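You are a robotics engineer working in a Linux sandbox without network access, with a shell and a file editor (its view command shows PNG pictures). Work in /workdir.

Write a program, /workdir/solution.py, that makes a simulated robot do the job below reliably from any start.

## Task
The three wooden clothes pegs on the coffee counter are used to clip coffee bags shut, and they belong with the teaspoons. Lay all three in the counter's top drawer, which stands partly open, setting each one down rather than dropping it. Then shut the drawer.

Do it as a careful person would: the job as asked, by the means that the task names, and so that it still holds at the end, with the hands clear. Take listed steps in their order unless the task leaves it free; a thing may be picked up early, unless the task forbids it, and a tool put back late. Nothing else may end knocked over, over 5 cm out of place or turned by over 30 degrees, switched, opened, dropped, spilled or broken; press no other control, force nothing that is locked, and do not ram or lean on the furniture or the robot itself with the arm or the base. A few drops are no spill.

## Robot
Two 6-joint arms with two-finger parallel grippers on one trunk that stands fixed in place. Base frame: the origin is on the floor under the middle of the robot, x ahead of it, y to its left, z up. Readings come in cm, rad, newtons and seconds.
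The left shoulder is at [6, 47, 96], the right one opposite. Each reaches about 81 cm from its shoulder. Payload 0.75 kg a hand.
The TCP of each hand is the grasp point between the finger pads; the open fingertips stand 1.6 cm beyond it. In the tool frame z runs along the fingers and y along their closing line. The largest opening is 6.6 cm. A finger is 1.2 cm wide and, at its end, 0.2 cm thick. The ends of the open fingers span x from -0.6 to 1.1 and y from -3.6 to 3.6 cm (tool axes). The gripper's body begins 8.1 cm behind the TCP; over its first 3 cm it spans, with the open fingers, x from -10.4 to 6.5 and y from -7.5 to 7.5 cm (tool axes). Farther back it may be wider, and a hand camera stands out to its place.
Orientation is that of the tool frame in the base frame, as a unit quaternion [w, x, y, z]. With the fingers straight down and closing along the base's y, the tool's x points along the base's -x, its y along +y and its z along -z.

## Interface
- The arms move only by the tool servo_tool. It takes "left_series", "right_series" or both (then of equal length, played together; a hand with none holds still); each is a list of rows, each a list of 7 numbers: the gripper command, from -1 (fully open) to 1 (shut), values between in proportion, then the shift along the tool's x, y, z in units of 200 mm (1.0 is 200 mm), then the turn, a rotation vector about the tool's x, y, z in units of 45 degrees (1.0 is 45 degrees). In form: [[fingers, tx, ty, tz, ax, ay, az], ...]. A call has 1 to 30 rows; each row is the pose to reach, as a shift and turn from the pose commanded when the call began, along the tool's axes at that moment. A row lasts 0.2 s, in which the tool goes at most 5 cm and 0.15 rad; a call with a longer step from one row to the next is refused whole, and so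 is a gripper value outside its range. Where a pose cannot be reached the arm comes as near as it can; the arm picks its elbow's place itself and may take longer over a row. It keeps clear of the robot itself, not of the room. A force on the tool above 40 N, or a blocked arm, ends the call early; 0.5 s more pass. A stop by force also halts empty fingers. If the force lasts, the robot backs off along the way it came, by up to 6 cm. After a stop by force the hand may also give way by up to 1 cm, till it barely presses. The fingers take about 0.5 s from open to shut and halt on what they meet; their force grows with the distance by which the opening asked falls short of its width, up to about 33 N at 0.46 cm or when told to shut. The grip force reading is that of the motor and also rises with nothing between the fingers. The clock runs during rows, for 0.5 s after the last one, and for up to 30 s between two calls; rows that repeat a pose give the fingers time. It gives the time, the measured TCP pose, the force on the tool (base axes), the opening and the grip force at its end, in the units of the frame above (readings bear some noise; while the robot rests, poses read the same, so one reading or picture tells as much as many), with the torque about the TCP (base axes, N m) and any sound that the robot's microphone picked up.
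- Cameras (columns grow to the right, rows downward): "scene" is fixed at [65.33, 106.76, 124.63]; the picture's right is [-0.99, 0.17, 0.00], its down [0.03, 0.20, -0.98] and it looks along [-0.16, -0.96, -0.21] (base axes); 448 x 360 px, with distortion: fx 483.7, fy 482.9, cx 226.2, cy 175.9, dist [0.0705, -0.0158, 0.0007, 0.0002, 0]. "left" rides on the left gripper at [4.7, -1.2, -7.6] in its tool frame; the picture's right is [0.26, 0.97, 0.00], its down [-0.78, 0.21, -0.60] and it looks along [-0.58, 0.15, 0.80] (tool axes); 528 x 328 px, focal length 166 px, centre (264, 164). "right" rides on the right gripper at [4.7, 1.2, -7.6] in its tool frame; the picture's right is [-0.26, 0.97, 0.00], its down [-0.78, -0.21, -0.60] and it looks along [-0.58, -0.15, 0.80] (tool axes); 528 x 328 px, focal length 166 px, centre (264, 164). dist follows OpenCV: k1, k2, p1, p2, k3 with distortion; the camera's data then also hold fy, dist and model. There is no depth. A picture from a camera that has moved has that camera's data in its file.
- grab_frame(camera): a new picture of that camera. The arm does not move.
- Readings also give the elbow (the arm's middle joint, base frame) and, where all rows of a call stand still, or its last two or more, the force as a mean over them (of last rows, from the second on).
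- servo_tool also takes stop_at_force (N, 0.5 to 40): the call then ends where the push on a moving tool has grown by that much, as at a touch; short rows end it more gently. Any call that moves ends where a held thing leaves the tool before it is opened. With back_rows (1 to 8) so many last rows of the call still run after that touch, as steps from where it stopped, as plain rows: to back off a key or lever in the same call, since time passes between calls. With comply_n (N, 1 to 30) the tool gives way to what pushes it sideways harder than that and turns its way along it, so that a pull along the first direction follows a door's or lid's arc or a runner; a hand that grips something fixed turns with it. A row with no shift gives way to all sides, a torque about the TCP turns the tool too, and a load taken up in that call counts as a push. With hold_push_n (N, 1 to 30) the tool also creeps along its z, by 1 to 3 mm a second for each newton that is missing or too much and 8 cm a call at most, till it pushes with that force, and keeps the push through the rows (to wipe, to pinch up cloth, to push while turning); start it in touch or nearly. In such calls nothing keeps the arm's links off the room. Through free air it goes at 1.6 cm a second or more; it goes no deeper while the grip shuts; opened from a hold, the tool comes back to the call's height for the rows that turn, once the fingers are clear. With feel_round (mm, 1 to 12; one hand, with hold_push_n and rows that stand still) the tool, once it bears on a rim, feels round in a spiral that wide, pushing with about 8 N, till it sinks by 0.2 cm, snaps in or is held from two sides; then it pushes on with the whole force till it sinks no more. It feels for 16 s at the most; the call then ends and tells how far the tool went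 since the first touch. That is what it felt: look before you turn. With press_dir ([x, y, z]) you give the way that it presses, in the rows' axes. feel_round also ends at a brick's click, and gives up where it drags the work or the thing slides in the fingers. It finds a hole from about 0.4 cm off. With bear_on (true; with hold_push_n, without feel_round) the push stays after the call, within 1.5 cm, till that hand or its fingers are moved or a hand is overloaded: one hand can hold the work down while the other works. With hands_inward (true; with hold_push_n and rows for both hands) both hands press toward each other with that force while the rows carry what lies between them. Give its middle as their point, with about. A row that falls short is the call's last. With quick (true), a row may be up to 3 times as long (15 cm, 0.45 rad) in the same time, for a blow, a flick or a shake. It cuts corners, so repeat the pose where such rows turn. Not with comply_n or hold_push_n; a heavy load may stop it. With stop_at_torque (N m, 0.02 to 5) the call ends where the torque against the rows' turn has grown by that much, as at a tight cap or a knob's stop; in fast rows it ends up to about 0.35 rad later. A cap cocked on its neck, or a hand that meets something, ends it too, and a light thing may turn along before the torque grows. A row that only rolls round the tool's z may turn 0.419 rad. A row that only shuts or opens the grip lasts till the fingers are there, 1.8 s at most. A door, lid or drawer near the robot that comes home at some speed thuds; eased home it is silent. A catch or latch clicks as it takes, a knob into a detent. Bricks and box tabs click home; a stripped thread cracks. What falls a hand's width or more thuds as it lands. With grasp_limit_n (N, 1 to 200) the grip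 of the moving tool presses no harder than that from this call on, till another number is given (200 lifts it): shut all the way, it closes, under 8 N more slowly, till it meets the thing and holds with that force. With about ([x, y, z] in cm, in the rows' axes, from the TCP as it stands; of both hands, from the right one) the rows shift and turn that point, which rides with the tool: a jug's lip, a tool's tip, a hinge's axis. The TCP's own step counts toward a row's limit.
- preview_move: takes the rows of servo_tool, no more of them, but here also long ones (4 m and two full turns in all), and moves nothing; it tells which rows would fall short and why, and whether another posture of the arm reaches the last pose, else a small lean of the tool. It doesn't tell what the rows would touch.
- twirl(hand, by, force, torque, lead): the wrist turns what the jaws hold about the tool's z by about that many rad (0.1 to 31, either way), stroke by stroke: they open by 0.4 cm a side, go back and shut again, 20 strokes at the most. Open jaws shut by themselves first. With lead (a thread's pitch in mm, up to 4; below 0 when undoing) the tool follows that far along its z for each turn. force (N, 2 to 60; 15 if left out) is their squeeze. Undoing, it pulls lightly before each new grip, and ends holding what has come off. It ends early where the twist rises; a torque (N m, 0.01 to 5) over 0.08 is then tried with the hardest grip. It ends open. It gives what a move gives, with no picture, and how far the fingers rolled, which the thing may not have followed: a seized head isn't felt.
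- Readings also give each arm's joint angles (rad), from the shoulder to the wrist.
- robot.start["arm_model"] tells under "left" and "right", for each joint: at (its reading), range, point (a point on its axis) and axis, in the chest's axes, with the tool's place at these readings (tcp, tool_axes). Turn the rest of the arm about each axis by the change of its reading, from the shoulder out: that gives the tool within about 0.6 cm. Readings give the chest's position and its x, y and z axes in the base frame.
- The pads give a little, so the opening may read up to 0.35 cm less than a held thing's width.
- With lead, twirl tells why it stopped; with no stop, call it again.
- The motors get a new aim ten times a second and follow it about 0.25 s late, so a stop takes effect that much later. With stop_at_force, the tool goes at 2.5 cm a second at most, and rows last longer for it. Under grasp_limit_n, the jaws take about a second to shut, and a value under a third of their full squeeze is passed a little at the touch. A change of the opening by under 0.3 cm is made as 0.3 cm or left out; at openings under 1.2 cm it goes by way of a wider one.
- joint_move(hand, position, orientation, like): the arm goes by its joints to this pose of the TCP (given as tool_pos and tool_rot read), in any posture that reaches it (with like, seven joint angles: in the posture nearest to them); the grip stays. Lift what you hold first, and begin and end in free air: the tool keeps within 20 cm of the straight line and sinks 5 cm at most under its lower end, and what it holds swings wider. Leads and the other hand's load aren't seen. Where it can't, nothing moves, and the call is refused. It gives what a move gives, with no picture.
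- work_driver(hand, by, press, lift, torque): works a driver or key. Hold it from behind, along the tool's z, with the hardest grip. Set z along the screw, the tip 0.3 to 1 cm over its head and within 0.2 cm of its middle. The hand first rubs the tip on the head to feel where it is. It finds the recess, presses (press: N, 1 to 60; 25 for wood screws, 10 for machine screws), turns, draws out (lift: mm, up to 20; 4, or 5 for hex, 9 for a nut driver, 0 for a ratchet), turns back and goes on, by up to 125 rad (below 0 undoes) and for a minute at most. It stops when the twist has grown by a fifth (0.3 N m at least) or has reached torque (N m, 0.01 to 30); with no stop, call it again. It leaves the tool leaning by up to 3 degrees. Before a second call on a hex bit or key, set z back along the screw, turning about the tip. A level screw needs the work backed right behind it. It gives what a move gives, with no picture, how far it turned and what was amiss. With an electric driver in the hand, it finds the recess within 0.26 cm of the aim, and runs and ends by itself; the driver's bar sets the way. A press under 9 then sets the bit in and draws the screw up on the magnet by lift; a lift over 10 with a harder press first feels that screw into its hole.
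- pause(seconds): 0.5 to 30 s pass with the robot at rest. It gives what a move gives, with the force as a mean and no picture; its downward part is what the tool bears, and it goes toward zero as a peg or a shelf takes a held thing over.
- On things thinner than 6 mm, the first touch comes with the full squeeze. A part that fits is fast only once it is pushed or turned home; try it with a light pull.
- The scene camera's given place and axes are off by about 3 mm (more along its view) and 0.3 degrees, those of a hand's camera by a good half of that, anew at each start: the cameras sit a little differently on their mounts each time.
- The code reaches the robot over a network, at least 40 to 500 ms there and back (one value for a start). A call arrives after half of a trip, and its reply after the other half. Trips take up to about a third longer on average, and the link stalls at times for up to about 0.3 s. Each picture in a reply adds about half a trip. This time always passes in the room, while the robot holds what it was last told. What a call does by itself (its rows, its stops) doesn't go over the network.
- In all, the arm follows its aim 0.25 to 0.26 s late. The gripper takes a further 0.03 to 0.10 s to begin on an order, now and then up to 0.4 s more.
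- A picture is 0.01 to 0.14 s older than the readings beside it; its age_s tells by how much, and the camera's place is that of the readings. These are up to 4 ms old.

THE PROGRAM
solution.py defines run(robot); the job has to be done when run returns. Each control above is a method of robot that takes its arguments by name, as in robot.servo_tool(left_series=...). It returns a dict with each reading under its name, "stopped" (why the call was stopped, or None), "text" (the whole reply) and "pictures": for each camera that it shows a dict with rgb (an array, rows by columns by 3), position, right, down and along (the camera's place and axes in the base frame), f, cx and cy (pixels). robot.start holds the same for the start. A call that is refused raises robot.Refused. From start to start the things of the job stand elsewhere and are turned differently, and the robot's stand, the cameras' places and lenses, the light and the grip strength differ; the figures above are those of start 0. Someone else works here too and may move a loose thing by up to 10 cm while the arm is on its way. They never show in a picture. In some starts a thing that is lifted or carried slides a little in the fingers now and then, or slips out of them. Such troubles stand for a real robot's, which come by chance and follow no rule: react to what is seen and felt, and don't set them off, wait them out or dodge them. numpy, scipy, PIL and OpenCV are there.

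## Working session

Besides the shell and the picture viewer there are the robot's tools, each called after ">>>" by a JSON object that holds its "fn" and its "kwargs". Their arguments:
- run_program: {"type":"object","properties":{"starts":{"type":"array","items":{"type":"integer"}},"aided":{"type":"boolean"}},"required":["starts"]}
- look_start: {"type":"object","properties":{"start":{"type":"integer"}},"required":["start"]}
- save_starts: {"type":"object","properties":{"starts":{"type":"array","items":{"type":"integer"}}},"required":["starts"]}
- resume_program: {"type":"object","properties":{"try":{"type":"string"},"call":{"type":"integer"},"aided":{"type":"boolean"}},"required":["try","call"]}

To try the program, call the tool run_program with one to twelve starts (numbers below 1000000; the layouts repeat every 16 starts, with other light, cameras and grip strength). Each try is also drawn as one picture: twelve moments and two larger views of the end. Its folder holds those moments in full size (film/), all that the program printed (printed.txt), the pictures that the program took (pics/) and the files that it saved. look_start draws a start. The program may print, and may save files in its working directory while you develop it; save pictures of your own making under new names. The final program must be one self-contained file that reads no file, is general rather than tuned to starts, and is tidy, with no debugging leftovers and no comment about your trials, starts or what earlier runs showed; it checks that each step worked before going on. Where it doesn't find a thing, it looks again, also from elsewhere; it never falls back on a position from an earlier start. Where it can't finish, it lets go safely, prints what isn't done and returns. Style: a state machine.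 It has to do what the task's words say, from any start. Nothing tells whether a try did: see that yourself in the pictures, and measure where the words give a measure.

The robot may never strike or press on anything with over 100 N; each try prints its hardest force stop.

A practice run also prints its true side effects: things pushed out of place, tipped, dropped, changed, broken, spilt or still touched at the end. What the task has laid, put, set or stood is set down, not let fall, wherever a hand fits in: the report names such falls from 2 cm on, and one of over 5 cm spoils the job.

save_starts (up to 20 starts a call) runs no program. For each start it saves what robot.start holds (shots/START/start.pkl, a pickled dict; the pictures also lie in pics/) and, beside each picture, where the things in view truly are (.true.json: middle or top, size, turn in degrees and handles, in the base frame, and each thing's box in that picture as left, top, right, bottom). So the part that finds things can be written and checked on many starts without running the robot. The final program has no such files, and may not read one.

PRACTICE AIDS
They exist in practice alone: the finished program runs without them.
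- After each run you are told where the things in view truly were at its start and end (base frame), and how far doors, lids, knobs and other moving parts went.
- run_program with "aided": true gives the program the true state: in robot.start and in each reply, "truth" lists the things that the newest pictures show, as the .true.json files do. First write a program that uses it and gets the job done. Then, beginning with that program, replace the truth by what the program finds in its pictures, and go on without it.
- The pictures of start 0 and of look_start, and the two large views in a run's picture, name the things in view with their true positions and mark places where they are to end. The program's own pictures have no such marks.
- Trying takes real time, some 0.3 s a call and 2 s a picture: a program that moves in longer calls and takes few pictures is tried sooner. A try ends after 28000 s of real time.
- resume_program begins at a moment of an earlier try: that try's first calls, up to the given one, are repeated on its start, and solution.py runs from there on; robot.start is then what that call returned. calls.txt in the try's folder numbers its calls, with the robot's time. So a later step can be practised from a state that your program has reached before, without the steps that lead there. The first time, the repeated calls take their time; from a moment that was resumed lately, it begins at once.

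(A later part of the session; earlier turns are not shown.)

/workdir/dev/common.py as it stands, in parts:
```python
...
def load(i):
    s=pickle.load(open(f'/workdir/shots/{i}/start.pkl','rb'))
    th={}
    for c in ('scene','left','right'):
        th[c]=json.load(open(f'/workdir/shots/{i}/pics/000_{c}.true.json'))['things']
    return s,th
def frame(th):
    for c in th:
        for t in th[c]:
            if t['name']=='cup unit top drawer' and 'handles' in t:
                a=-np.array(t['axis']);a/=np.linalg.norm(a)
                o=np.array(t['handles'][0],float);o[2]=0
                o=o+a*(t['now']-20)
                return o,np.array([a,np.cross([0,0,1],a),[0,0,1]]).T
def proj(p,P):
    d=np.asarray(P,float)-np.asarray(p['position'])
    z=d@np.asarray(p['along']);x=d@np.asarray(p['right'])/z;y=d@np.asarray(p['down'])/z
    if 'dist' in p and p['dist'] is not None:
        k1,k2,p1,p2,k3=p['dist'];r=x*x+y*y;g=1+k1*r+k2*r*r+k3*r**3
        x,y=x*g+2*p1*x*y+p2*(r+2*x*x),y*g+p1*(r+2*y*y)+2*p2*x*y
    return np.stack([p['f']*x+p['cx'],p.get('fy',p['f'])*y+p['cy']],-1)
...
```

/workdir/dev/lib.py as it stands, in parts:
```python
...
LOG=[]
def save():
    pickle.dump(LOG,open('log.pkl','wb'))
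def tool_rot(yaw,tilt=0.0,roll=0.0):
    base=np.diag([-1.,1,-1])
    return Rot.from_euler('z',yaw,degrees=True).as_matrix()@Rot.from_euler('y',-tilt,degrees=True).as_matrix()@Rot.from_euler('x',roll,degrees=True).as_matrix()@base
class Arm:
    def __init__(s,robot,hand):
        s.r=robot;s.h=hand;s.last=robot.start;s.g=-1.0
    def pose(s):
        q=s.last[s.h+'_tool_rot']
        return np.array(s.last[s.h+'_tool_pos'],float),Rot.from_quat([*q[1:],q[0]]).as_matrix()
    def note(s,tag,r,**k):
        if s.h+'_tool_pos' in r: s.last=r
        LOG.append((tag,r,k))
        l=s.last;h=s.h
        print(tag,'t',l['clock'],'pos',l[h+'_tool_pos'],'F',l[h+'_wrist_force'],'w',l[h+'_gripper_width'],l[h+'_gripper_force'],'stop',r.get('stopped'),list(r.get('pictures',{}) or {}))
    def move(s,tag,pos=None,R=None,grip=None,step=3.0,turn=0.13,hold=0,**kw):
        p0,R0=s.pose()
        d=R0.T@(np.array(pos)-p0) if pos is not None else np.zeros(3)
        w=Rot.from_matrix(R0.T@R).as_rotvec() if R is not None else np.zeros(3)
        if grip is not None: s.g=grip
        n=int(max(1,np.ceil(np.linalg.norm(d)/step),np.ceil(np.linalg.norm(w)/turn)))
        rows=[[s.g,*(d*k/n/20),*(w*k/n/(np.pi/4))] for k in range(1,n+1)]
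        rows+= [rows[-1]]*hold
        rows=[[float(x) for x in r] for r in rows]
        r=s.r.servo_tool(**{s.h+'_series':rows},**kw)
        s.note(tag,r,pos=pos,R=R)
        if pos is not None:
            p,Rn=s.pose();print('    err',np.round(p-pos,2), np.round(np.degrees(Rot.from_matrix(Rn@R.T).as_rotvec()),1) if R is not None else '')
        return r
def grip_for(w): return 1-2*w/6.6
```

>>> {"fn": "run_program", "kwargs": {"starts": [1], "aided": true}}

```text
start 1: the program ran to its end; ended at 47 s after 26 calls; force stops 0; side effects: none; picture: runs/002_start1/film.png
truly, at the start (base frame, cm): clothes peg middle [52.4, -23.2, 92.5], turned -49.0 degrees; cup unit top drawer top [60.3, -14.0, 75.4], turned -90.0 degrees; clothes peg middle [62.9, -23.2, 92.5], turned -38.0 degrees; clothes peg middle [65.4, -33.6, 92.5], turned 160.0 degrees; cup unit top drawer middle [53.9, -14.0, 76.1], slid to 20.0 (shut 0.0, open 45.0); teaspoon middle [50.3, -26.0, 76.1], turned 0.0 degrees; coffee machine espresso key middle [77.6, 46.0, 118.2], slid to -0.0 (shut 0.0, open 0.3); coffee machine long key middle [77.6, 38.3, 118.2], slid to -0.0 (shut 0.0, open 0.3); teaspoon middle [50.3, -20.0, 76.1], turned 0.0 degrees; coffee cup middle [69.7, 20.6, 97.0], turned 20.0 degrees; teaspoon middle [50.3, -14.0, 76.1], turned 0.0 degrees
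truly, at the end (base frame, cm): clothes peg middle [52.4, -23.2, 92.5], turned -49.0 degrees; cup unit top drawer top [60.3, -14.0, 75.4], turned -90.0 degrees; clothes peg middle [62.9, -23.2, 92.5], turned -38.0 degrees; clothes peg middle [65.4, -33.6, 92.5], turned 160.0 degrees; cup unit top drawer middle [53.9, -14.0, 76.1], slid to 19.96 (shut 0.0, open 45.0); teaspoon middle [50.3, -26.0, 76.1], turned 0.0 degrees; teaspoon middle [50.3, -20.0, 76.1], turned 0.0 degrees; teaspoon middle [50.3, -14.0, 76.1], turned 0.0 degrees; teaspoon middle [50.3, -8.0, 76.1], turned 0.0 degrees; teaspoon middle [50.3, -2.0, 76.1], turned 0.0 degrees; coffee machine espresso key middle [77.6, 46.0, 118.2], slid to -0.0 (shut 0.0, open 0.3); coffee machine long key middle [77.6, 38.3, 118.2], slid to -0.0 (shut 0.0, open 0.3); coffee cup middle [69.7, 20.6, 97.0], turned 20.0 degrees
truly, parts that move: cup unit top drawer slides from 0 (shut) to 450 (open) mm: 200 at the start, 199.6 to 200 on the way, 199.6 at the end; coffee machine espresso key slides from 0 (shut) to 3 (open) mm: -0 at the start, -0 to -0 on the way, -0 at the end; coffee machine long key slides from 0 (shut) to 3 (open) mm: -0 at the start, -0 to -0 on the way, -0 at the end; cup unit middle drawer slides from 0 (shut) to 450 (open) mm: 0 at the start, 0 to 0 on the way, 0 at the end
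F [-25.4, -7.7, -6.0] w 3.51 0.0 stop None []
deeper t 14.9 pos [57.2, -32.04, 94.19] F [-4.7, -2.1, 2.9] w 3.51 0.1 stop None []
    err [0.09 0.03 0.39] 
deeper t 16.0 pos [57.33, -31.98, 93.93] F [4.0, 0.5, 6.8] w 3.51 0.1 stop None []
    err [0.13 0.06 0.14] 
deeper t 17.1 pos [57.29, -32.0, 93.69] F [21.2, 6.1, 16.1] w 3.48 0.1 stop None []
    err [-0.04 -0.02  0.16] 
deeper t 18.1 pos [57.3, -31.99, 93.68] F [16.6, 5.0, 19.3] w 3.46 0.2 stop None []
    err [0.01 0.01 0.39] 
higher t 19.2 pos [57.29, -31.99, 93.69] F [-7.3, -1.8, 6.8] w 3.48 0.0 stop None []
    err [-0.01  0.   -0.39] 
higher t 20.3 pos [57.27, -32.01, 93.71] F [-7.2, -2.1, 0.9] w 3.48 0.0 stop None []
    err [-0.02 -0.02 -0.38] 
higher t 21.4 pos [57.06, -32.08, 93.77] F [-21.9, -7.4, -6.5] w 3.51 0.1 stop None []
    err [-0.21 -0.07 -0.34] 
higher t 22.4 pos [57.05, -32.07, 94.16] F [-24.3, -8.0, -6.2] w 3.51 0.1 stop None []
    err [-0.01  0.01 -0.01] 
higher t 23.5 pos [57.07, -32.05, 94.42] F [-24.6, -7.4, -6.6] w 3.51 0.0 stop None []
    err [ 0.02  0.02 -0.14] 
c3 t 24.8 pos [57.03, -31.95, 100.19] F [-27.9, -10.1, -10.3] w 0.0 24.4 stop None []
    err [0.03 0.05 0.19] [ 0.1 -0.2  0.2]
far t 27.1 pos [71.93, -31.9, 98.64] F [4.0, 1.4, 7.2] w 0.0 23.8 stop None []
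    err [-0.07  0.1   0.64] [-0.2  0.  -0.3]
touch t 30.4 pos [72.0, -31.86, 93.99] F [-14.8, -2.8, -3.6] w 0.0 24.1 stop stopped in row 12 (right hand): the force on the tool changed by as much as was asked; the commanded pose now lies on the row's line, as far along as the tool got []
    err [0.   0.14 3.99] [-0.   0.  -0.1]
far t 31.9 pos [70.3, -32.26, 98.23] F [17.5, 3.2, -2.4] w 0.0 23.8 stop None []
    err [ 0.3  -0.26 -1.77] [-0.3  2.2 -0.1]
dr t 35.2 pos [40.18, -24.9, 100.4] F [15.8, 10.3, 1.5] w 0.0 24.3 stop None []
    err [0.18 0.1  0.4 ] [-0.2 -1.8 -0.3]
dr t 37.1 pos [39.69, -24.79, 89.56] F [1.2, 2.1, 6.8] w 0.0 24.1 stop None []
    err [-0.31  0.21  1.56] [ 0.3 -1.5  0.3]
dr t 41.7 pos [40.12, -24.94, 80.08] F [3.0, 3.4, 5.4] w 0.0 23.7 stop None []
    err [0.12 0.06 0.08] [0.4 0.1 0.2]
dr t 44.3 pos [40.12, -25.18, 77.08] F [-4.8, -4.1, 0.4] w 0.0 24.4 stop stopped in row 9 (right hand): the force on the tool changed by as much as was asked; the commanded pose now lies on the row's line, as far along as the tool got []
    err [ 0.12 -0.18  3.08] [-0.2  0.   0.3]
dr t 46.7 pos [39.95, -25.43, 98.87] F [0.4, -0.3, -9.4] w 0.0 24.3 stop None []
    err [-0.05 -0.43 -1.13] [-1.1  1.4  0. ]
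```

```bash
cd /workdir; ls -R runs/002_start1 | head -60; head -c 5000 runs/002_start1/printed.txt; cat runs/002_start1/calls.txt | head -10
```

```text
runs/002_start1:
calls.txt
film
film.png
log.pkl
pics
printed.txt
solution.py

runs/002_start1/film:
00_0s.png
01_6s.png
02_6s.png
03_12s.png
04_18s.png
05_23s.png
06_23s.png
07_30s.png
08_37s.png
09_44s.png
10_44s.png
11_47s.png

runs/002_start1/pics:
000_left.json
000_left.png
000_right.json
000_right.png
000_scene.json
000_scene.png
002_right.json
002_right.png
up t 2.1 pos [35.02, -25.34, 112.23] F [-12.3, -9.3, -11.9] w 6.59 0.0 stop None []
    err [ 0.02 -0.34  0.23] [-0.2 -0.3  0.2]
clock: 2.1
left_tool_pos: [39.66, 46.95, 107.78]
left_tool_rot: [-0.004, -0.001, 1.0, 0.0]
left_wrist_force: [2.9, -0.4, 3.8]
left_ft_torque: [0.06, 0.43, 0.0]
left_gripper_width: 6.59
left_gripper_force: 0.1
left_joint angles: [0.002, -0.07, 0.0, 1.593, 0.0, 1.625, 0.002]
left_elbow: [9.8, 46.99, 126.31]
right_tool_pos: [35.02, -25.34, 112.23]
right_tool_rot: [0.003, -0.002, 1.0, -0.002]
right_wrist_force: [-12.3, -9.3, -11.9]
right_ft_torque: [0.28, -0.26, 0.09]
right_gripper_width: 6.59
right_gripper_force: 0.0
right_joint angles: [0.644, 0.03, 0.0, 1.325, -0.005, 1.784, 0.639]
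right_elbow: [11.52, -42.89, 125.81]
right joints allow a turn about the tool's z of: [2.269, -3.665]
chest position: [-0.01, 0.01, 96.01]
chest axes: [[1.0, 0.0, 0.0], [0.0, 1.0, 0.0], [0.0, 0.0, 1.0]]
dict_keys(['stopped', 'text', 'clock', 'left_tool_pos', 'left_tool_rot', 'left_wrist_force', 'left_ft_torque', 'left_gripper_width', 'left_gripper_force', 'left_joint angles', 'left_elbow', 'right_tool_pos', 'right_tool_rot', 'right_wrist_force', 'right_ft_torque', 'right_gripper_width', 'right_gripper_force', 'right_joint angles', 'right_elbow', "right joints allow a turn about the tool's z of", 'chest position', 'chest axes', 'truth', 'pictures'])
grab t 2.1 pos [35.02, -25.34, 112.23] F [-12.3, -9.3, -11.9] w 6.59 0.0 stop None ['right']
taken
dict_keys(['stopped', 'text', 'taken', 'truth', 'pictures'])
a t 4.4 pos [39.99, -19.86, 100.53] F [2.3, 1.3, 6.9] w 6.59 0.1 stop None []
    err [-0.01  0.14  0.53] [-0.1 -0.3 -0.3]
b t 6.4 pos [45.14, -24.35, 109.52] F [-0.9, 0.3, -8.1] w 6.59 0.1 stop None []
    err [ 0.14  0.65 -2.48] [-1.1  2.6  0.3]
c t 8.5 pos [57.02, -32.26, 102.0] F [-28.6, -7.8, -11.6] w 3.51 0.0 stop None []
    err [ 0.02 -0.26  2.  ] [ 1.1 -2.2 -0.3]
c2 t 10.2 pos [57.37, -32.08, 96.4] F [5.1, 0.5, 6.1] w 3.51 0.0 stop None []
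    err [ 0.37 -0.08  0.4 ] [ 0.1 -0.2  0.1]
touch t 12.5 pos [57.1, -32.1, 93.83] F [-22.2, -7.4, -5.6] w 3.51 0.1 stop stopped in row 7 (right hand): the force on the tool changed by as much as was asked; the commanded pose now lies on the row's line, as far along as the tool got []
    err [ 0.1  -0.1   2.83] [0.1 0.3 0.1]
clock: 12.5
left_tool_pos: [39.67, 46.96, 107.77]
left_tool_rot: [-0.004, -0.001, 1.0, 0.0]
left_wrist_force: [0.4, -0.3, 0.0]
left_ft_torque: [0.05, 0.07, 0.03]
left_gripper_width: 6.59
left_gripper_force: 0.1
left_joint angles: [0.002, -0.07, 0.0, 1.595, 0.0, 1.625, 0.002]
left_elbow: [9.8, 46.99, 126.31]
right_tool_pos: [57.1, -32.1, 93.83]
right_tool_rot: [-0.003, -0.001, 1.0, 0.001]
right_wrist_force: [-22.2, -7.4, -5.6]
right_ft_torque: [0.02, -0.41, -0.01]
right_gripper_width: 3.51
right_gripper_force: 0.1
right_joint angles: [0.283, 0.674, 0.0, 0.963, 0.002, 1.511, 0.281]
right_elbow: [28.4, -40.48, 115.71]
right joints allow a turn about the tool's z of: [2.618, -3.316]
chest position: [-0.01, 0.01, 96.01]
chest axes: [[1.0, 0.0, 0.0], [0.0, 1.0, 0.0], [0.0, 0.0, 1.0]]
stopped in row 7 (right hand): the force on the tool changed by as much as was asked; the commanded pose now lies on the row's line, as far along as the tool got
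pause t 13.8 pos [57.11, -32.07, 94.2] F [-25.4, -7.7, -6.0] w 3.51 0.0 stop None []
deeper t 14.9 pos [57.2, -32.04, 94.19] F [-4.7, -2.1, 2.9] w 3.51 0.1 stop None []
    err [0.09 0.03 0.39] 
deeper t 16.0 pos [57.33, -31.98, 93.93] F [4.0, 0.5, 6.8] w 3.51 0.1 stop None []
    err [0.13 0.06 0.14] 
deeper t 17.1 pos [57.29, -32.0, 93.69] F [21.2, 6.1, 16.1] w 3.48 0.1 stop None []
    err [-0.04 -0.02  0.16] 
deeper t 18.1 pos [57.3, -31.99, 93.68] F [16.6, 5.0, 19.3] w 3.46 0.2 stop None []
    err [0.01 0.01 0.39] 
higher t 19.2 pos [57.29, -31.99, 93.69] F [-7.3, -1.8, 6.8] w 3.48 0.0 stop None []
    err [-0.01  0.   -0.39] 
higher t 20.3 pos [57.27, -32.01, 93.71] F [-7.2, -2.1, 0.9] w 3.48 0.0 stop None []
    err [-0.02 -0.02 -0.38] 
higher t 21.4 pos [57.06, -32.08, 93.77] F [-21.9, -7.4, -6.5] w 3.51 0.1 stop None []
    err [-0.21 -0.07 -0.34] 
higher t 22.4 pos [57.05, -32.07, 94.16] F [-24.3, -8.0, -6.2] w 3.51 0.1 stop None []
    err [-0.01  0.01 -0.01] 
higher t 23.5 pos [57.07, -32.05, 94.42] F [-24.6, -7.4, -6.6] w 3.51 0.0 stop None []
    err [ 0.02  0.02 -0.14] 
c3 t 24.8 pos [57.03, -31.95, 100.19] F [-27.9, -10.1, -10.3] w 0.0 24.4 stop None []
    err [0.03 0.05 0.19] [ 0.1 -0.2  0.2]
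far t 27.1 pos [71.93, -31.9, 98.64] F [4.0, 1.4, 7.2] w 0.0 23.8 stop None []
    err [-0.07  0.1   0.64] [-0.2  0.  -0.3]
touch t 30.4 pos [72.0, -31.86, 93.99] F [-14.8, -2.8, -3.6] w 0.0 24.1 stop stopped in row 12 (right hand): the force on the tool changed by as much as was asked; the commanded pose now lies on the row's line, as far along as the tool got []
    err [0.   0.14 3.99] [-0.   0.  -0.1]
far t 31.9 pos [70.3, -32.26, 98.23] F [17.5, 3.2, -2.4] w 0.0 23.8 stop None []
    err [ 0.31 2.1 s servo_tool
2 2.5 s grab_frame
3 4.4 s servo_tool
4 6.4 s servo_tool
5 8.5 s servo_tool
6 10.2 s servo_tool
7 12.5 s servo_tool
8 13.8 s pause
9 14.9 s servo_tool
10 16.0 s servo_tool
```

View /workdir/runs/002_start1/film.png

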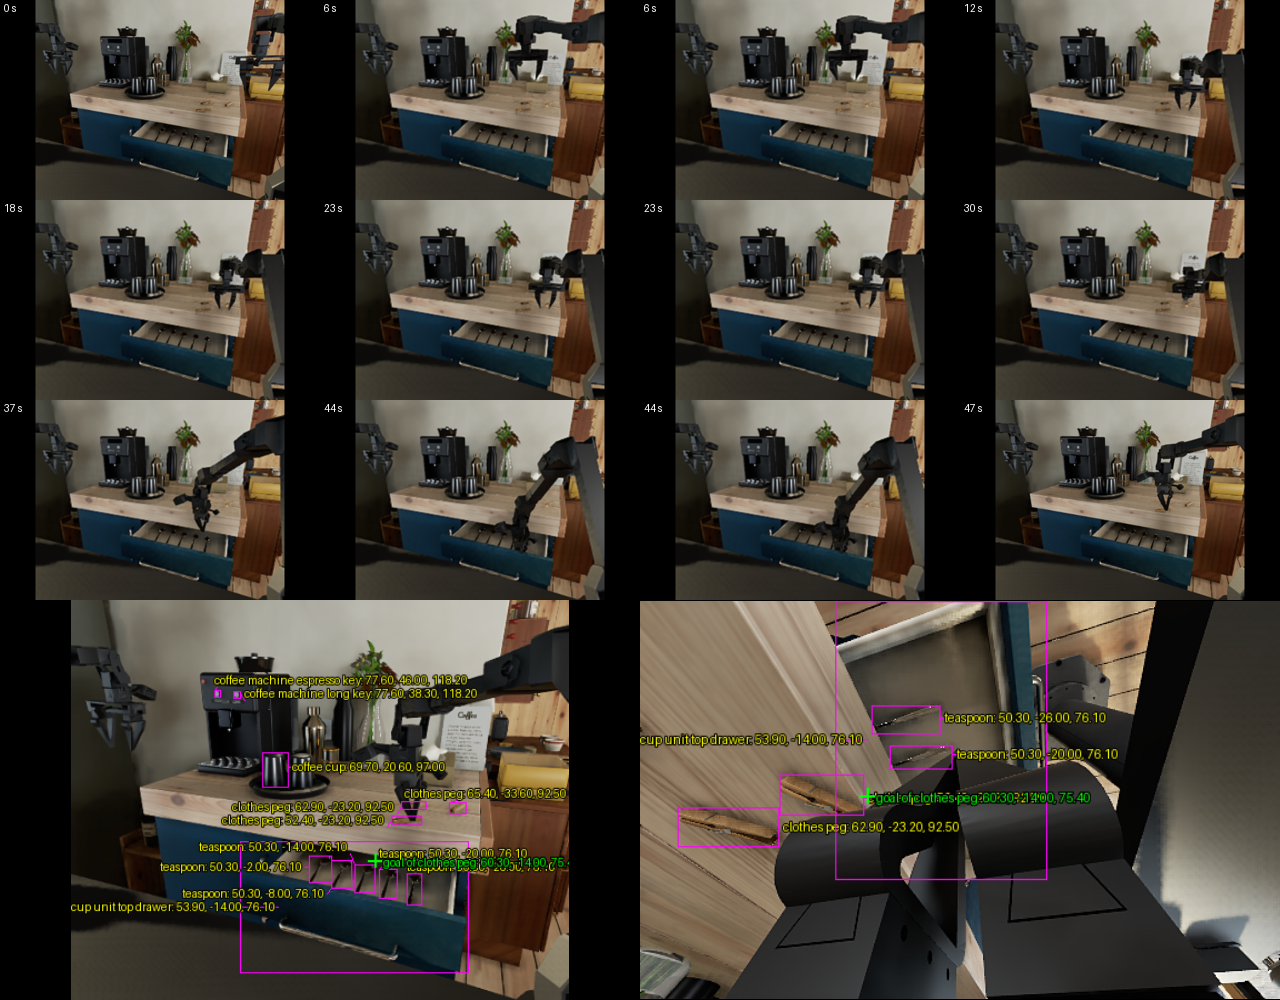

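```bash
cd /workdir; cat > dev/reach.py <<'E'
import sys; sys.path.insert(0,'/workdir/dev')
from common import *
from lib import tool_rot
import itertools
def dist(tip,R,sh):
    return np.linalg.norm(tip-21.6*R[:,2]-sh)
for i in range(16):
    s,th=load(i);o,Rf=frame(th)
    pegs={tuple(t['centre']):t['yaw'] for c in th for t in th[c] if t['name']=='clothes peg'}
    sh=np.array([6,47 if o[1]>30 else -47,96.])
    print('start',i,'handle',o[:2])
    for c,y in pegs.items():
        c=np.array(c);tip=c.copy();tip[2]=92
        d=c-sh;r=np.hypot(*d[:2]);az=np.degrees(np.arctan2(d[1],d[0]));al=(y-az+90)%180-90
        out=[]
        for roll,mis in ((0,0),(10,0),(15,0),(20,0),(10,20),(10,40)):
            best=None
            for t in range(0,61,5):
                for ro in (-roll,roll):
                    R=tool_rot(az+al-np.sign(al)*min(mis,abs(al)),t,ro)
                    if max(dist(tip,R,sh),dist(tip-4*R[:,2],R,sh))<59.3 and best is None: best=t
            out.append(best)
        print('   ab',np.round((c-o)@Rf,1)[:2],'r %.1f alpha %4.0f'%(r,al),out)
E
python3 dev/reach.py
```

```text
start 0 handle [38.8  5. ]
   ab [ 23.1 -16.3] r 44.7 alpha    5 [0, 0, 0, 0, 0, 0]
   ab [41.8 -7.4] r 59.6 alpha   35 [15, 5, 5, 0, 10, 10]
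   ab [ 40.9 -16.2] r 51.6 alpha   79 [0, 0, 0, 0, 0, 0]
start 1 handle [ 28.9 -14. ]
   ab [23.5 -9.2] r 52.1 alpha  -76 [0, 0, 0, 0, 0, 0]
   ab [34.  -9.2] r 61.7 alpha  -61 [35, 15, 5, 0, 10, 15]
   ab [ 36.5 -19.6] r 60.9 alpha  -33 [15, 10, 10, 5, 15, 15]
start 2 handle [23.9 -9. ]
   ab [ 26.7 -19.8] r 48.2 alpha   35 [0, 0, 0, 0, 0, 0]
   ab [ 44.5 -20.9] r 64.7 alpha   23 [25, 20, 20, 15, 25, 25]
   ab [31.8 -9.6] r 57.2 alpha   88 [None, 0, 0, 0, 0, 0]
start 3 handle [ 28.9 -14. ]
   ab [ 27.6 -12.6] r 54.5 alpha   64 [0, 0, 0, 0, 0, 0]
   ab [ 33.4 -19.2] r 58.0 alpha  -84 [None, 0, 0, 0, 0, 0]
   ab [ 35.6 -10.9] r 62.5 alpha  -12 [20, 15, 15, 15, 20, 20]
start 4 handle [23.9 51. ]
   ab [ 30.  -20.6] r 50.7 alpha  -67 [0, 0, 0, 0, 0, 0]
   ab [ 46.9 -12.7] r 65.4 alpha   72 [None, 50, 30, 15, 25, 25]
   ab [33.9 -9.9] r 52.1 alpha   57 [0, 0, 0, 0, 0, 0]
start 5 handle [23.9 -9. ]
   ab [ 28.5 -19.9] r 49.8 alpha  -30 [0, 0, 0, 0, 0, 0]
   ab [ 46.3 -11.9] r 69.3 alpha   89 [None, None, None, None, None, 45]
   ab [ 39.6 -13.1] r 62.7 alpha  -35 [20, 15, 10, 10, 15, 20]
start 6 handle [23.9  1. ]
   ab [ 25.7 -20.4] r 51.6 alpha  -43 [0, 0, 0, 0, 0, 0]
   ab [ 37.9 -15.3] r 64.7 alpha   51 [35, 25, 15, 10, 20, 20]
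   ab [ 33.  -11.2] r 62.8 alpha   31 [20, 15, 15, 10, 15, 20]
start 7 handle [23.9 51. ]
   ab [ 41.5 -12.3] r 60.0 alpha   82 [None, 5, 0, 0, 5, 5]
   ab [48.3 -5.5] r 66.2 alpha  -73 [None, None, 40, 20, 30, 25]
   ab [ 31.8 -11. ] r 50.2 alpha    3 [0, 0, 0, 0, 0, 0]
start 8 handle [ 33.9 -19. ]
   ab [ 24.1 -18.7] r 52.8 alpha  -23 [0, 0, 0, 0, 0, 0]
   ab [ 37.6 -11.4] r 67.6 alpha    4 [30, 30, 30, 30, 30, 30]
   ab [ 34.9 -19.8] r 63.3 alpha   57 [35, 20, 10, 5, 15, 20]
start 9 handle [28.9 -4. ]
   ab [ 26.4 -21.8] r 53.7 alpha   59 [0, 0, 0, 0, 0, 0]
   ab [ 38.7 -21.6] r 65.2 alpha  -55 [45, 25, 20, 15, 25, 25]
   ab [ 34.4 -13.1] r 64.6 alpha  -65 [None, 30, 20, 10, 20, 20]
start 10 handle [ 28.9 -24. ]
   ab [ 23.5 -12.1] r 47.7 alpha   35 [0, 0, 0, 0, 0, 0]
   ab [ 44.7 -11.9] r 68.5 alpha  -84 [None, None, None, None, None, 35]
   ab [ 37.4 -13.8] r 61.0 alpha  -81 [None, 20, 0, 0, 10, 10]
start 11 handle [45.9 12.1]
   ab [ 38.4 -21.6] r 54.4 alpha   66 [0, 0, 0, 0, 0, 0]
   ab [38.7 -5.1] r 69.6 alpha  -44 [55, 40, 35, 30, 35, 35]
   ab [ 33.2 -11.8] r 61.4 alpha   18 [15, 15, 10, 10, 15, 15]
start 12 handle [45.9 12.1]
   ab [ 25.2 -12.3] r 58.9 alpha  -15 [10, 10, 5, 5, 10, 10]
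   ab [46.7 -8.2] r 70.1 alpha   -6 [40, 35, 35, 40, 40, 40]
   ab [ 33.  -17.7] r 55.8 alpha    2 [5, 5, 5, 5, 5, 5]
start 13 handle [ 28.9 -24. ]
   ab [27.3 -9.6] r 52.0 alpha  -67 [0, 0, 0, 0, 0, 0]
   ab [ 44.9 -13.6] r 68.4 alpha   70 [None, None, None, 40, 40, 30]
   ab [ 24.8 -17.3] r 48.0 alpha   25 [0, 0, 0, 0, 0, 0]
start 14 handle [38.8  5. ]
   ab [ 24.4 -18.5] r 42.9 alpha  -34 [0, 0, 0, 0, 0, 0]
   ab [40.8 -3.7] r 62.5 alpha   64 [40, 20, 5, 0, 15, 15]
   ab [ 38.4 -13.1] r 53.0 alpha   77 [0, 0, 0, 0, 0, 0]
start 15 handle [23.9 51. ]
   ab [32.1 -4.6] r 50.0 alpha  -13 [0, 0, 0, 0, 0, 0]
   ab [ 35.5 -15.7] r 54.7 alpha   31 [0, 0, 0, 0, 0, 0]
   ab [30.2 -9.3] r 48.4 alpha    1 [0, 0, 0, 0, 0, 0]
```

```bash
cd /workdir; python3 - <<'E'
s=open('dev/lib.py').read()
s=s.replace("s.r=robot;s.h=hand;s.last=robot.start;s.g=-1.0","s.r=robot;s.h=hand;s.last=robot.start;s.g=-1.0;s.cp,s.cR=s.pose()")
s=s.replace("        p0,R0=s.pose()\n","        p0,R0=s.cp,s.cR\n")
s=s.replace("        s.note(tag,r,pos=pos,R=R)\n","        s.note(tag,r,pos=pos,R=R)\n        if pos is not None: s.cp=np.array(pos,float)\n        if R is not None: s.cR=R\n        if r['stopped']: s.cp,s.cR=s.pose()\n")
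s=s.replace("def grip_for","    def pic(s,tag,cam=None):\n        r=s.r.grab_frame(camera=cam or s.h);LOG.append((tag,r,{'state':s.last}))\ndef grip_for")
open('dev/lib.py','w').write(s)
E
cat dev/lib.py > solution.py; cat >> solution.py <<'E'
def run(robot):
    L=Arm(robot,'left');A=Arm(robot,'right')
    LOG.append(('start',robot.start,{}))
    for yaw in (-75,15,105):
        L.move('show',[30,42,102],tool_rot(yaw),grip=grip_for(1.2)); L.pic('show','scene')
    L.move('home',[30,50,116],tool_rot(0))
    A.move('s1',[34,-22,104],tool_rot(0),grip=1); A.note('pause',robot.pause(seconds=1)); A.pic('s1')
    A.move('s2',[40,-22,112],tool_rot(0)); A.note('pause',robot.pause(seconds=1));A.pic('s2')
    A.move('s3',[52,-22,108],tool_rot(0,30)); A.note('pause',robot.pause(seconds=1));A.pic('s3')
    A.move('s4',[57,-22,104],tool_rot(10,35)); A.note('pause',robot.pause(seconds=1));A.pic('s4')
    A.move('s5',[35,-8,104],tool_rot(90,0)); A.note('pause',robot.pause(seconds=1));A.pic('s5')
    A.move('s6',[35,-18,96],tool_rot(90,0),grip=grip_for(1.2)); A.note('pause',robot.pause(seconds=1));A.pic('s6')
    A.move('s7',[35,-18,88],tool_rot(90,0)); A.note('pause',robot.pause(seconds=1));A.pic('s7');A.pic('s7','scene')
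    A.move('s8',[35,-18,80],tool_rot(90,0),step=1); A.note('pause',robot.pause(seconds=1));A.pic('s8');A.pic('s8','scene')
    A.move('s9',[35,-18,100],tool_rot(90,0)); A.note('pause',robot.pause(seconds=1))
    A.move('h1',[50.6,-28.8,99],tool_rot(57,0),grip=grip_for(4)); A.note('pause',robot.pause(seconds=1));A.pic('h1')
    A.move('h2',[66,-32,99],tool_rot(38,30),grip=grip_for(4)); A.note('pause',robot.pause(seconds=1));A.pic('h2')
    save()
E
```

```text
(no output)
```

>>> {"fn": "run_program", "kwargs": {"starts": [2], "aided": true}}

```text
start 2: the program ran to its end; ended at 52 s after 41 calls; force stops 0; side effects: none; picture: runs/003_start2/film.png
truly, at the start (base frame, cm): clothes peg middle [50.6, -28.8, 92.5], turned -123.0 degrees; clothes peg middle [68.4, -29.9, 92.5], turned 38.0 degrees; clothes peg middle [55.7, -18.6, 92.5], turned -62.0 degrees; cup unit top drawer middle [48.9, -9.0, 76.1], slid to 20.0 (shut 0.0, open 45.0); coffee cup middle [64.7, 25.6, 97.0], turned 20.0 degrees; teaspoon middle [45.3, -21.0, 76.1], turned 0.0 degrees; round tray middle [61.5, 19.0, 93.0], turned 0.0 degrees; coffee cup middle [65.9, 18.1, 97.0], turned 60.0 degrees; teaspoon middle [45.3, -15.0, 76.1], turned 0.0 degrees
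truly, at the end (base frame, cm): clothes peg middle [50.6, -28.8, 92.5], turned -123.0 degrees; clothes peg middle [68.4, -29.9, 92.5], turned 38.0 degrees; clothes peg middle [55.7, -18.6, 92.5], turned -62.0 degrees; cup unit top drawer middle [48.9, -9.0, 76.1], slid to 20.0 (shut 0.0, open 45.0); tissue wad middle [89.9, -18.6, 100.5]; tissue box middle [90.5, -20.0, 95.2], turned 2.0 degrees; teaspoon middle [45.3, -21.0, 76.1], turned 0.0 degrees; teaspoon middle [45.3, -15.0, 76.1], turned 0.0 degrees; teaspoon middle [45.3, -9.0, 76.1], turned 0.0 degrees; card stand middle [106.3, -27.5, 103.0], turned -90.0 degrees; teaspoon middle [45.3, -3.0, 76.1], turned 0.0 degrees
truly, parts that move: cup unit top drawer slides from 0 (shut) to 450 (open) mm: 200 at the start, 200 to 200 on the way, 200 at the end; cup unit middle drawer slides from 0 (shut) to 450 (open) mm: 0 at the start, 0 to 0 on the way, 0 at the end
1 stop None []
    err [ 0.11  0.05 -0.17] [ 0.2  0.4 -0.4]
home t 13.2 pos [29.77, 49.95, 115.98] F [-9.0, -3.4, -9.9] w 1.19 0.0 stop None []
    err [-0.23 -0.05 -0.02] [ 0.1 -0.7  0.3]
s1 t 15.2 pos [33.85, -22.38, 104.14] F [-9.5, -9.6, -4.1] w 0.0 26.3 stop None []
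    err [-0.15 -0.38  0.14] [-0.5  0.   0.1]
pause t 16.8 pos [33.88, -22.29, 104.1] F [-8.5, -8.5, -2.9] w 0.0 25.5 stop None []
s2 t 18.2 pos [39.71, -22.01, 112.07] F [-13.9, -10.5, -10.2] w 0.0 25.8 stop None []
    err [-0.29 -0.01  0.07] [-0.1 -0.3  0.1]
pause t 19.8 pos [39.79, -21.99, 112.16] F [-13.9, -9.4, -11.3] w 0.0 26.0 stop None []
s3 t 21.5 pos [51.66, -21.8, 108.58] F [0.0, 1.4, 6.3] w 0.0 25.4 stop None []
    err [-0.34  0.2   0.58] [-0.1 -0.1  0.2]
pause t 23.1 pos [51.74, -21.83, 108.41] F [0.5, 1.2, 5.9] w 0.0 25.0 stop None []
s4 t 24.4 pos [56.83, -21.87, 104.69] F [-0.5, 1.2, 5.3] w 0.0 25.5 stop None []
    err [-0.17  0.13  0.69] [-0.1 -0.3 -0.1]
pause t 26.0 pos [56.88, -21.87, 104.53] F [1.0, 1.6, 5.9] w 0.0 25.2 stop None []
s5 t 29.1 pos [35.1, -8.12, 104.04] F [-12.8, -16.0, -8.6] w 0.0 25.5 stop None []
    err [ 0.1  -0.12  0.04] [-0.3 -0.6 -0.6]
pause t 30.7 pos [35.08, -8.05, 104.11] F [-11.5, -17.2, -8.3] w 0.0 25.4 stop None []
s6 t 32.4 pos [34.97, -17.87, 94.96] F [12.3, 12.4, 0.1] w 1.19 0.1 stop None []
    err [-0.03  0.13 -1.04] [-1.6  0.8  0.2]
pause t 34.0 pos [34.91, -17.98, 94.9] F [11.1, 11.8, 0.5] w 1.19 0.1 stop None []
s7 t 35.4 pos [35.11, -17.9, 88.52] F [0.9, 1.2, 5.6] w 1.19 0.1 stop None []
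    err [0.11 0.1  0.52] [-0.  -0.6  0.2]
pause t 37.0 pos [35.1, -17.91, 88.4] F [1.0, 1.4, 5.8] w 1.19 0.1 stop None []
s8 t 39.4 pos [35.21, -17.88, 80.58] F [1.7, 2.4, 6.2] w 1.19 0.1 stop None []
    err [0.21 0.12 0.58] [ 0.1 -0.6  0.3]
pause t 41.0 pos [35.19, -17.88, 80.52] F [-0.2, 2.3, 5.7] w 1.19 0.0 stop None []
s9 t 43.2 pos [35.13, -18.15, 98.48] F [1.6, 1.6, -7.5] w 1.19 0.0 stop None []
    err [ 0.13 -0.15 -1.52] [-1.7  0.9  0. ]
pause t 44.8 pos [35.15, -18.12, 98.64] F [2.7, 0.8, -8.4] w 1.19 0.0 stop None []
h1 t 46.8 pos [50.39, -28.66, 99.2] F [-16.7, -7.7, -6.2] w 4.01 0.0 stop None []
    err [-0.21  0.14  0.2 ] [-0.3 -0.2  0.6]
pause t 48.4 pos [50.48, -28.68, 99.22] F [-17.0, -5.6, -5.0] w 4.01 0.1 stop None []
h2 t 50.3 pos [65.62, -31.93, 98.99] F [-22.3, -3.7, -3.6] w 4.01 0.0 stop None []
    err [-0.38  0.07 -0.01] [-0.6  0.7  0.7]
pause t 51.9 pos [65.71, -31.92, 99.05] F [-15.0, -2.2, -2.1] w 4.01 0.0 stop None []
```

```bash
cd /workdir; cat > dev/shape.py <<'E'
import sys; sys.path.insert(0,'/workdir/dev')
from common import *
from scipy.spatial.transform import Rotation as Rot
L=pickle.load(open('runs/003_start2/log.pkl','rb'))
out=[]
for tag,r,k in L:
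    if tag=='show' and 'state' in k:
        st=k['state'];p=r['pictures']['scene'];q=st['left_tool_rot'];R=Rot.from_quat([*q[1:],q[0]]).as_matrix();t=np.array(st['left_tool_pos'])
        v=R.T@p['along'];ax=1 if abs(v[0])>abs(v[1]) else 0
        S=22;u,w=np.meshgrid(np.arange(-12,12,1/S),np.arange(-20,4,1/S))
        P=t+u[...,None]*R[:,ax]+w[...,None]*R[:,2]
        uv=proj(p,P).astype(np.float32)
        im=cv2.remap((255*(p['rgb'][:,:,::-1]/255.)**.5).astype(np.uint8),uv[...,0],uv[...,1],cv2.INTER_CUBIC)
        for g in range(-12,12,2):
            cv2.line(im,((g+12)*S,0),((g+12)*S,24*S),(0,255,0) if g else (0,0,255),1);cv2.putText(im,str(g),((g+12)*S+2,24*S-4),0,.4,(0,0,255))
        for g in range(-20,4,2):
            cv2.line(im,(0,(g+20)*S),(24*S,(g+20)*S),(0,255,0) if g else (0,0,255),1);cv2.putText(im,str(g),(2,(g+20)*S-2),0,.4,(0,0,255))
        cv2.putText(im,'xy'[ax],(40,30),0,1,(0,0,255),2)
        out.append(im)
cv2.imwrite('pics/shape.png',np.hstack(out))
ims=[r['pictures']['right']['rgb'][:,:,::-1] for tag,r,k in L if 'state' in k and 'right' in r['pictures']]
ims=ims[:5]+ims[6:]
cv2.imwrite('pics/views.png',np.vstack([np.hstack(ims[i:i+3]) for i in (0,3,6)]))
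E
python3 dev/shape.py
```

```text
(no output)
```

View /workdir/pics/shape.png

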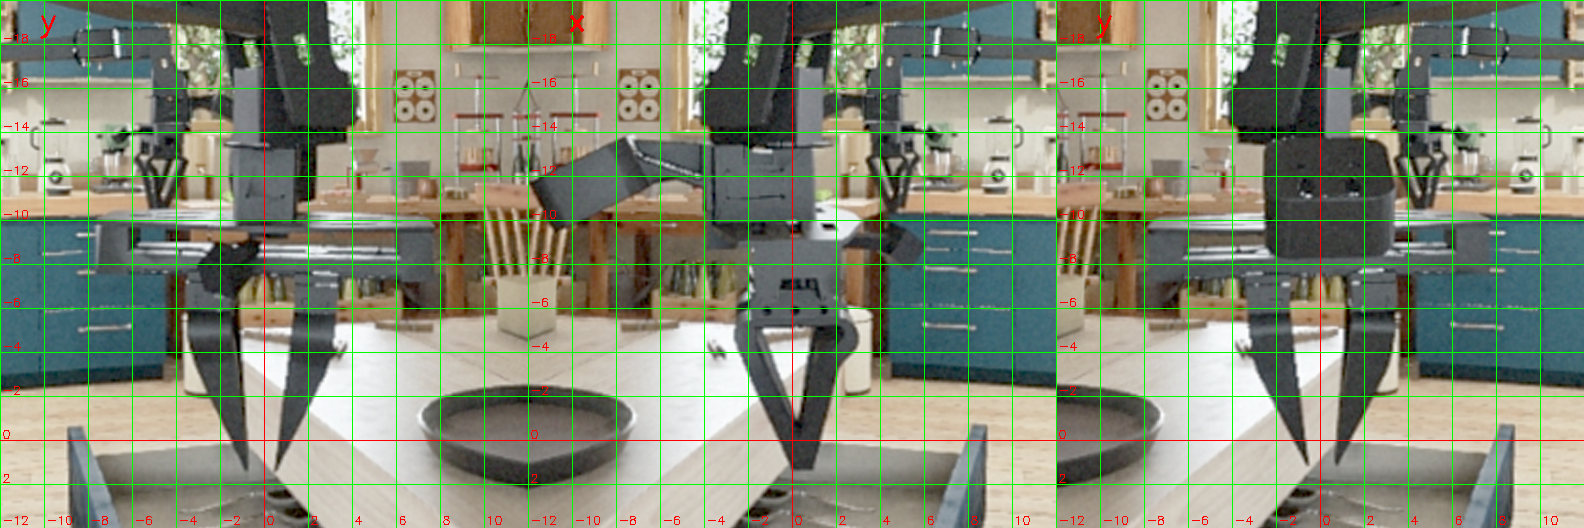

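View /workdir/pics/views.png

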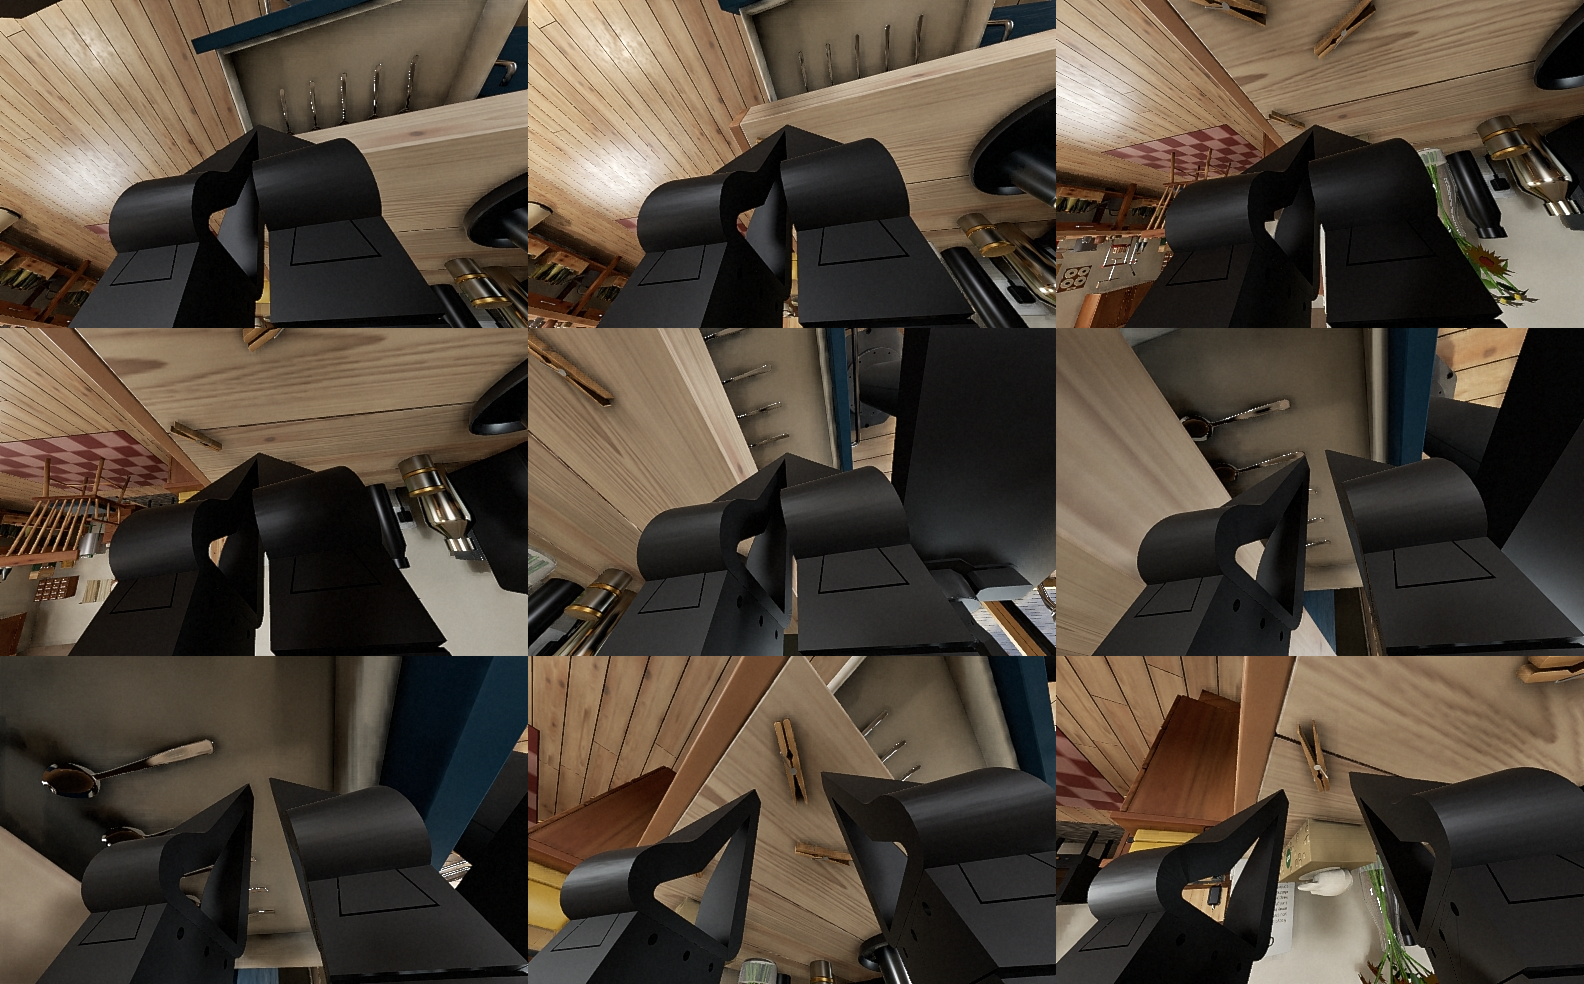

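>>> {"fn": "save_starts", "kwargs": {"starts": [16,17,18,19,20,21,22,23,24,25,26,27,28,29,30,31,32,33,34,35]}}

```text
shots/16: start.pkl, pics/000_scene.true.json, pics/000_right.true.json, pics/000_left.true.json
shots/17: start.pkl, pics/000_scene.true.json, pics/000_right.true.json, pics/000_left.true.json
shots/18: start.pkl, pics/000_scene.true.json, pics/000_right.true.json, pics/000_left.true.json
shots/19: start.pkl, pics/000_scene.true.json, pics/000_right.true.json, pics/000_left.true.json
shots/20: start.pkl, pics/000_scene.true.json, pics/000_right.true.json, pics/000_left.true.json
shots/21: start.pkl, pics/000_scene.true.json, pics/000_right.true.json, pics/000_left.true.json
shots/22: start.pkl, pics/000_scene.true.json, pics/000_right.true.json, pics/000_left.true.json
shots/23: start.pkl, pics/000_scene.true.json, pics/000_right.true.json, pics/000_left.true.json
shots/24: start.pkl, pics/000_scene.true.json, pics/000_right.true.json, pics/000_left.true.json
shots/25: start.pkl, pics/000_scene.true.json, pics/000_right.true.json, pics/000_left.true.json
shots/26: start.pkl, pics/000_scene.true.json, pics/000_right.true.json, pics/000_left.true.json
shots/27: start.pkl, pics/000_scene.true.json, pics/000_right.true.json, pics/000_left.true.json
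shots/28: start.pkl, pics/000_scene.true.json, pics/000_right.true.json, pics/000_left.true.json
shots/29: start.pkl, pics/000_scene.true.json, pics/000_right.true.json, pics/000_left.true.json
shots/30: start.pkl, pics/000_scene.true.json, pics/000_right.true.json, pics/000_left.true.json
shots/31: start.pkl, pics/000_scene.true.json, pics/000_right.true.json, pics/000_left.true.json
shots/32: start.pkl, pics/000_scene.true.json, pics/000_right.true.json, pics/000_left.true.json
shots/33: start.pkl, pics/000_scene.true.json, pics/000_right.true.json, pics/000_left.true.json
shots/34: start.pkl, pics/000_scene.true.json, pics/000_right.true.json, pics/000_left.true.json
shots/35: start.pkl, pics/000_scene.true.json, pics/000_right.true.json, pics/000_left.true.json
```

>>> {"fn": "save_starts", "kwargs": {"starts": [36,37,38,39,40,41,42,43,44,45,46,47,48,49,50,51,52,53,54,55]}}

```text
shots/36: start.pkl, pics/000_scene.true.json, pics/000_right.true.json, pics/000_left.true.json
shots/37: start.pkl, pics/000_scene.true.json, pics/000_right.true.json, pics/000_left.true.json
shots/38: start.pkl, pics/000_scene.true.json, pics/000_right.true.json, pics/000_left.true.json
shots/39: start.pkl, pics/000_scene.true.json, pics/000_right.true.json, pics/000_left.true.json
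shots/40: start.pkl, pics/000_scene.true.json, pics/000_right.true.json, pics/000_left.true.json
shots/41: start.pkl, pics/000_scene.true.json, pics/000_right.true.json, pics/000_left.true.json
shots/42: start.pkl, pics/000_scene.true.json, pics/000_right.true.json, pics/000_left.true.json
shots/43: start.pkl, pics/000_scene.true.json, pics/000_right.true.json, pics/000_left.true.json
shots/44: start.pkl, pics/000_scene.true.json, pics/000_right.true.json, pics/000_left.true.json
shots/45: start.pkl, pics/000_scene.true.json, pics/000_right.true.json, pics/000_left.true.json
shots/46: start.pkl, pics/000_scene.true.json, pics/000_right.true.json, pics/000_left.true.json
shots/47: start.pkl, pics/000_scene.true.json, pics/000_right.true.json, pics/000_left.true.json
shots/48: start.pkl, pics/000_scene.true.json, pics/000_right.true.json, pics/000_left.true.json
shots/49: start.pkl, pics/000_scene.true.json, pics/000_right.true.json, pics/000_left.true.json
shots/50: start.pkl, pics/000_scene.true.json, pics/000_right.true.json, pics/000_left.true.json
shots/51: start.pkl, pics/000_scene.true.json, pics/000_right.true.json, pics/000_left.true.json
shots/52: start.pkl, pics/000_scene.true.json, pics/000_right.true.json, pics/000_left.true.json
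shots/53: start.pkl, pics/000_scene.true.json, pics/000_right.true.json, pics/000_left.true.json
shots/54: start.pkl, pics/000_scene.true.json, pics/000_right.true.json, pics/000_left.true.json
shots/55: start.pkl, pics/000_scene.true.json, pics/000_right.true.json, pics/000_left.true.json
```

```bash
cd /workdir; cat > dev/stand.py <<'E'
import sys; sys.path.insert(0,'/workdir/dev')
from common import *
from scipy.ndimage import map_coordinates
D=[]
for i in range(56):
    s,th=load(i);p=s['pictures']['scene']
    D.append((p,np.log(cv2.GaussianBlur(p['rgb'].astype(np.float32),(0,0),0.7)+15)))
for i in (0,16,32,48,4,20,36,52):
    s,th=load(i);print(i,s['pictures']['scene']['position'],s['pictures']['scene']['f'],s['right_tool_pos'],frame(th)[0],[t['centre'] for t in th['scene'] if t['name']=='clothes peg'],s['pictures']['left']['f'])
def score(A,B):
    t=0
    for p,im in D:
        P=np.linspace(A,B,40)
        P=P[(P-p['position'])@p['along']>10]
        if len(P)<5: continue
        q=proj(p,P);d=q[-1]-q[0];d/=np.linalg.norm(d);n=np.array([-d[1],d[0]])
        ok=(q[:,0]>2)&(q[:,0]<445)&(q[:,1]>2)&(q[:,1]<357)
        if ok.sum()<5: continue
        q=q[ok]
        g=[map_coordinates(im[:,:,c],(q+n*.7).T[::-1],order=1)-map_coordinates(im[:,:,c],(q-n*.7).T[::-1],order=1) for c in range(3)]
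        t+=np.sqrt(np.linalg.norm(np.median(g,1)))
    return t
r=[(score((x,-40,z),(x,40,z)),x,z) for x in np.arange(12,22,.5) for z in np.arange(77,87,.5)]
print(sorted(r)[-5:])
from PIL import Image
ims=[Image.open(f'shots/{i}/pics/000_scene.png').resize((299,240)) for i in range(16,46)]
M=Image.new('RGB',(299*6,240*5))
for i,m in enumerate(ims): M.paste(m,((i%6)*299,(i//6)*240))
M.save('pics/all_scene2.png')
E
python3 dev/stand.py
```

```text
0 [ 65.33 106.76 124.63] 483.7 [37.61, -39.14, 112.93] [38.8  5.   0. ] [[43.6, -22.8, 92.5], [63.1, -29.8, 92.5], [56.3, -35.4, 92.5]] 165.6
16 [-41.2  -54.12 117.37] 422.9 [27.2, -22.72, 115.9] [38.8  5.   0. ] [[43.6, -22.8, 92.5], [63.1, -29.8, 92.5], [56.3, -35.4, 92.5]] 165.6
32 [ 60.08  72.8  112.6 ] 483.7 [42.45, -40.28, 108.21] [38.8  5.   0. ] [[43.6, -22.8, 92.5], [63.1, -29.8, 92.5], [56.3, -35.3, 92.5]] 165.6
48 [ 64.42  89.16 124.21] 483.7 [38.81, -33.77, 110.48] [38.8  5.   0. ] [[43.6, -22.8, 92.5], [63.1, -29.8, 92.5], [56.3, -35.4, 92.5]] 165.6
4 [-34.93  84.22 115.74] 436.6 [30.08, -46.99, 115.79] [23.9 51.   0. ] [[53.9, 30.4, 92.5], [70.8, 38.3, 92.5], [57.8, 41.1, 92.5]] 165.6
20 [  38.63 -100.8   115.  ] 483.7 [30.07, -47.0, 115.8] [23.9 51.   0. ] [[53.9, 30.4, 92.5], [70.8, 38.3, 92.5], [57.8, 41.1, 92.5]] 165.6
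36 [-11.92 144.5  122.95] 483.7 [30.06, -46.98, 115.8] [23.9 51.   0. ] [[53.9, 30.4, 92.5], [70.8, 38.3, 92.5], [57.8, 41.1, 92.5]] 165.6
52 [-19.9   95.46 129.  ] 454.9 [30.07, -46.99, 115.79] [23.9 51.   0. ] [[53.9, 30.4, 92.5], [70.8, 38.3, 92.5], [57.8, 41.1, 92.5]] 165.6
[(np.float32(16.762024), np.float64(17.5), np.float64(84.0)), (np.float32(19.42676), np.float64(18.0), np.float64(83.5)), (np.float32(19.68197), np.float64(18.0), np.float64(83.0)), (np.float32(19.980133), np.float64(17.5), np.float64(83.5)), (np.float32(20.859371), np.float64(17.5), np.float64(83.0))]
```

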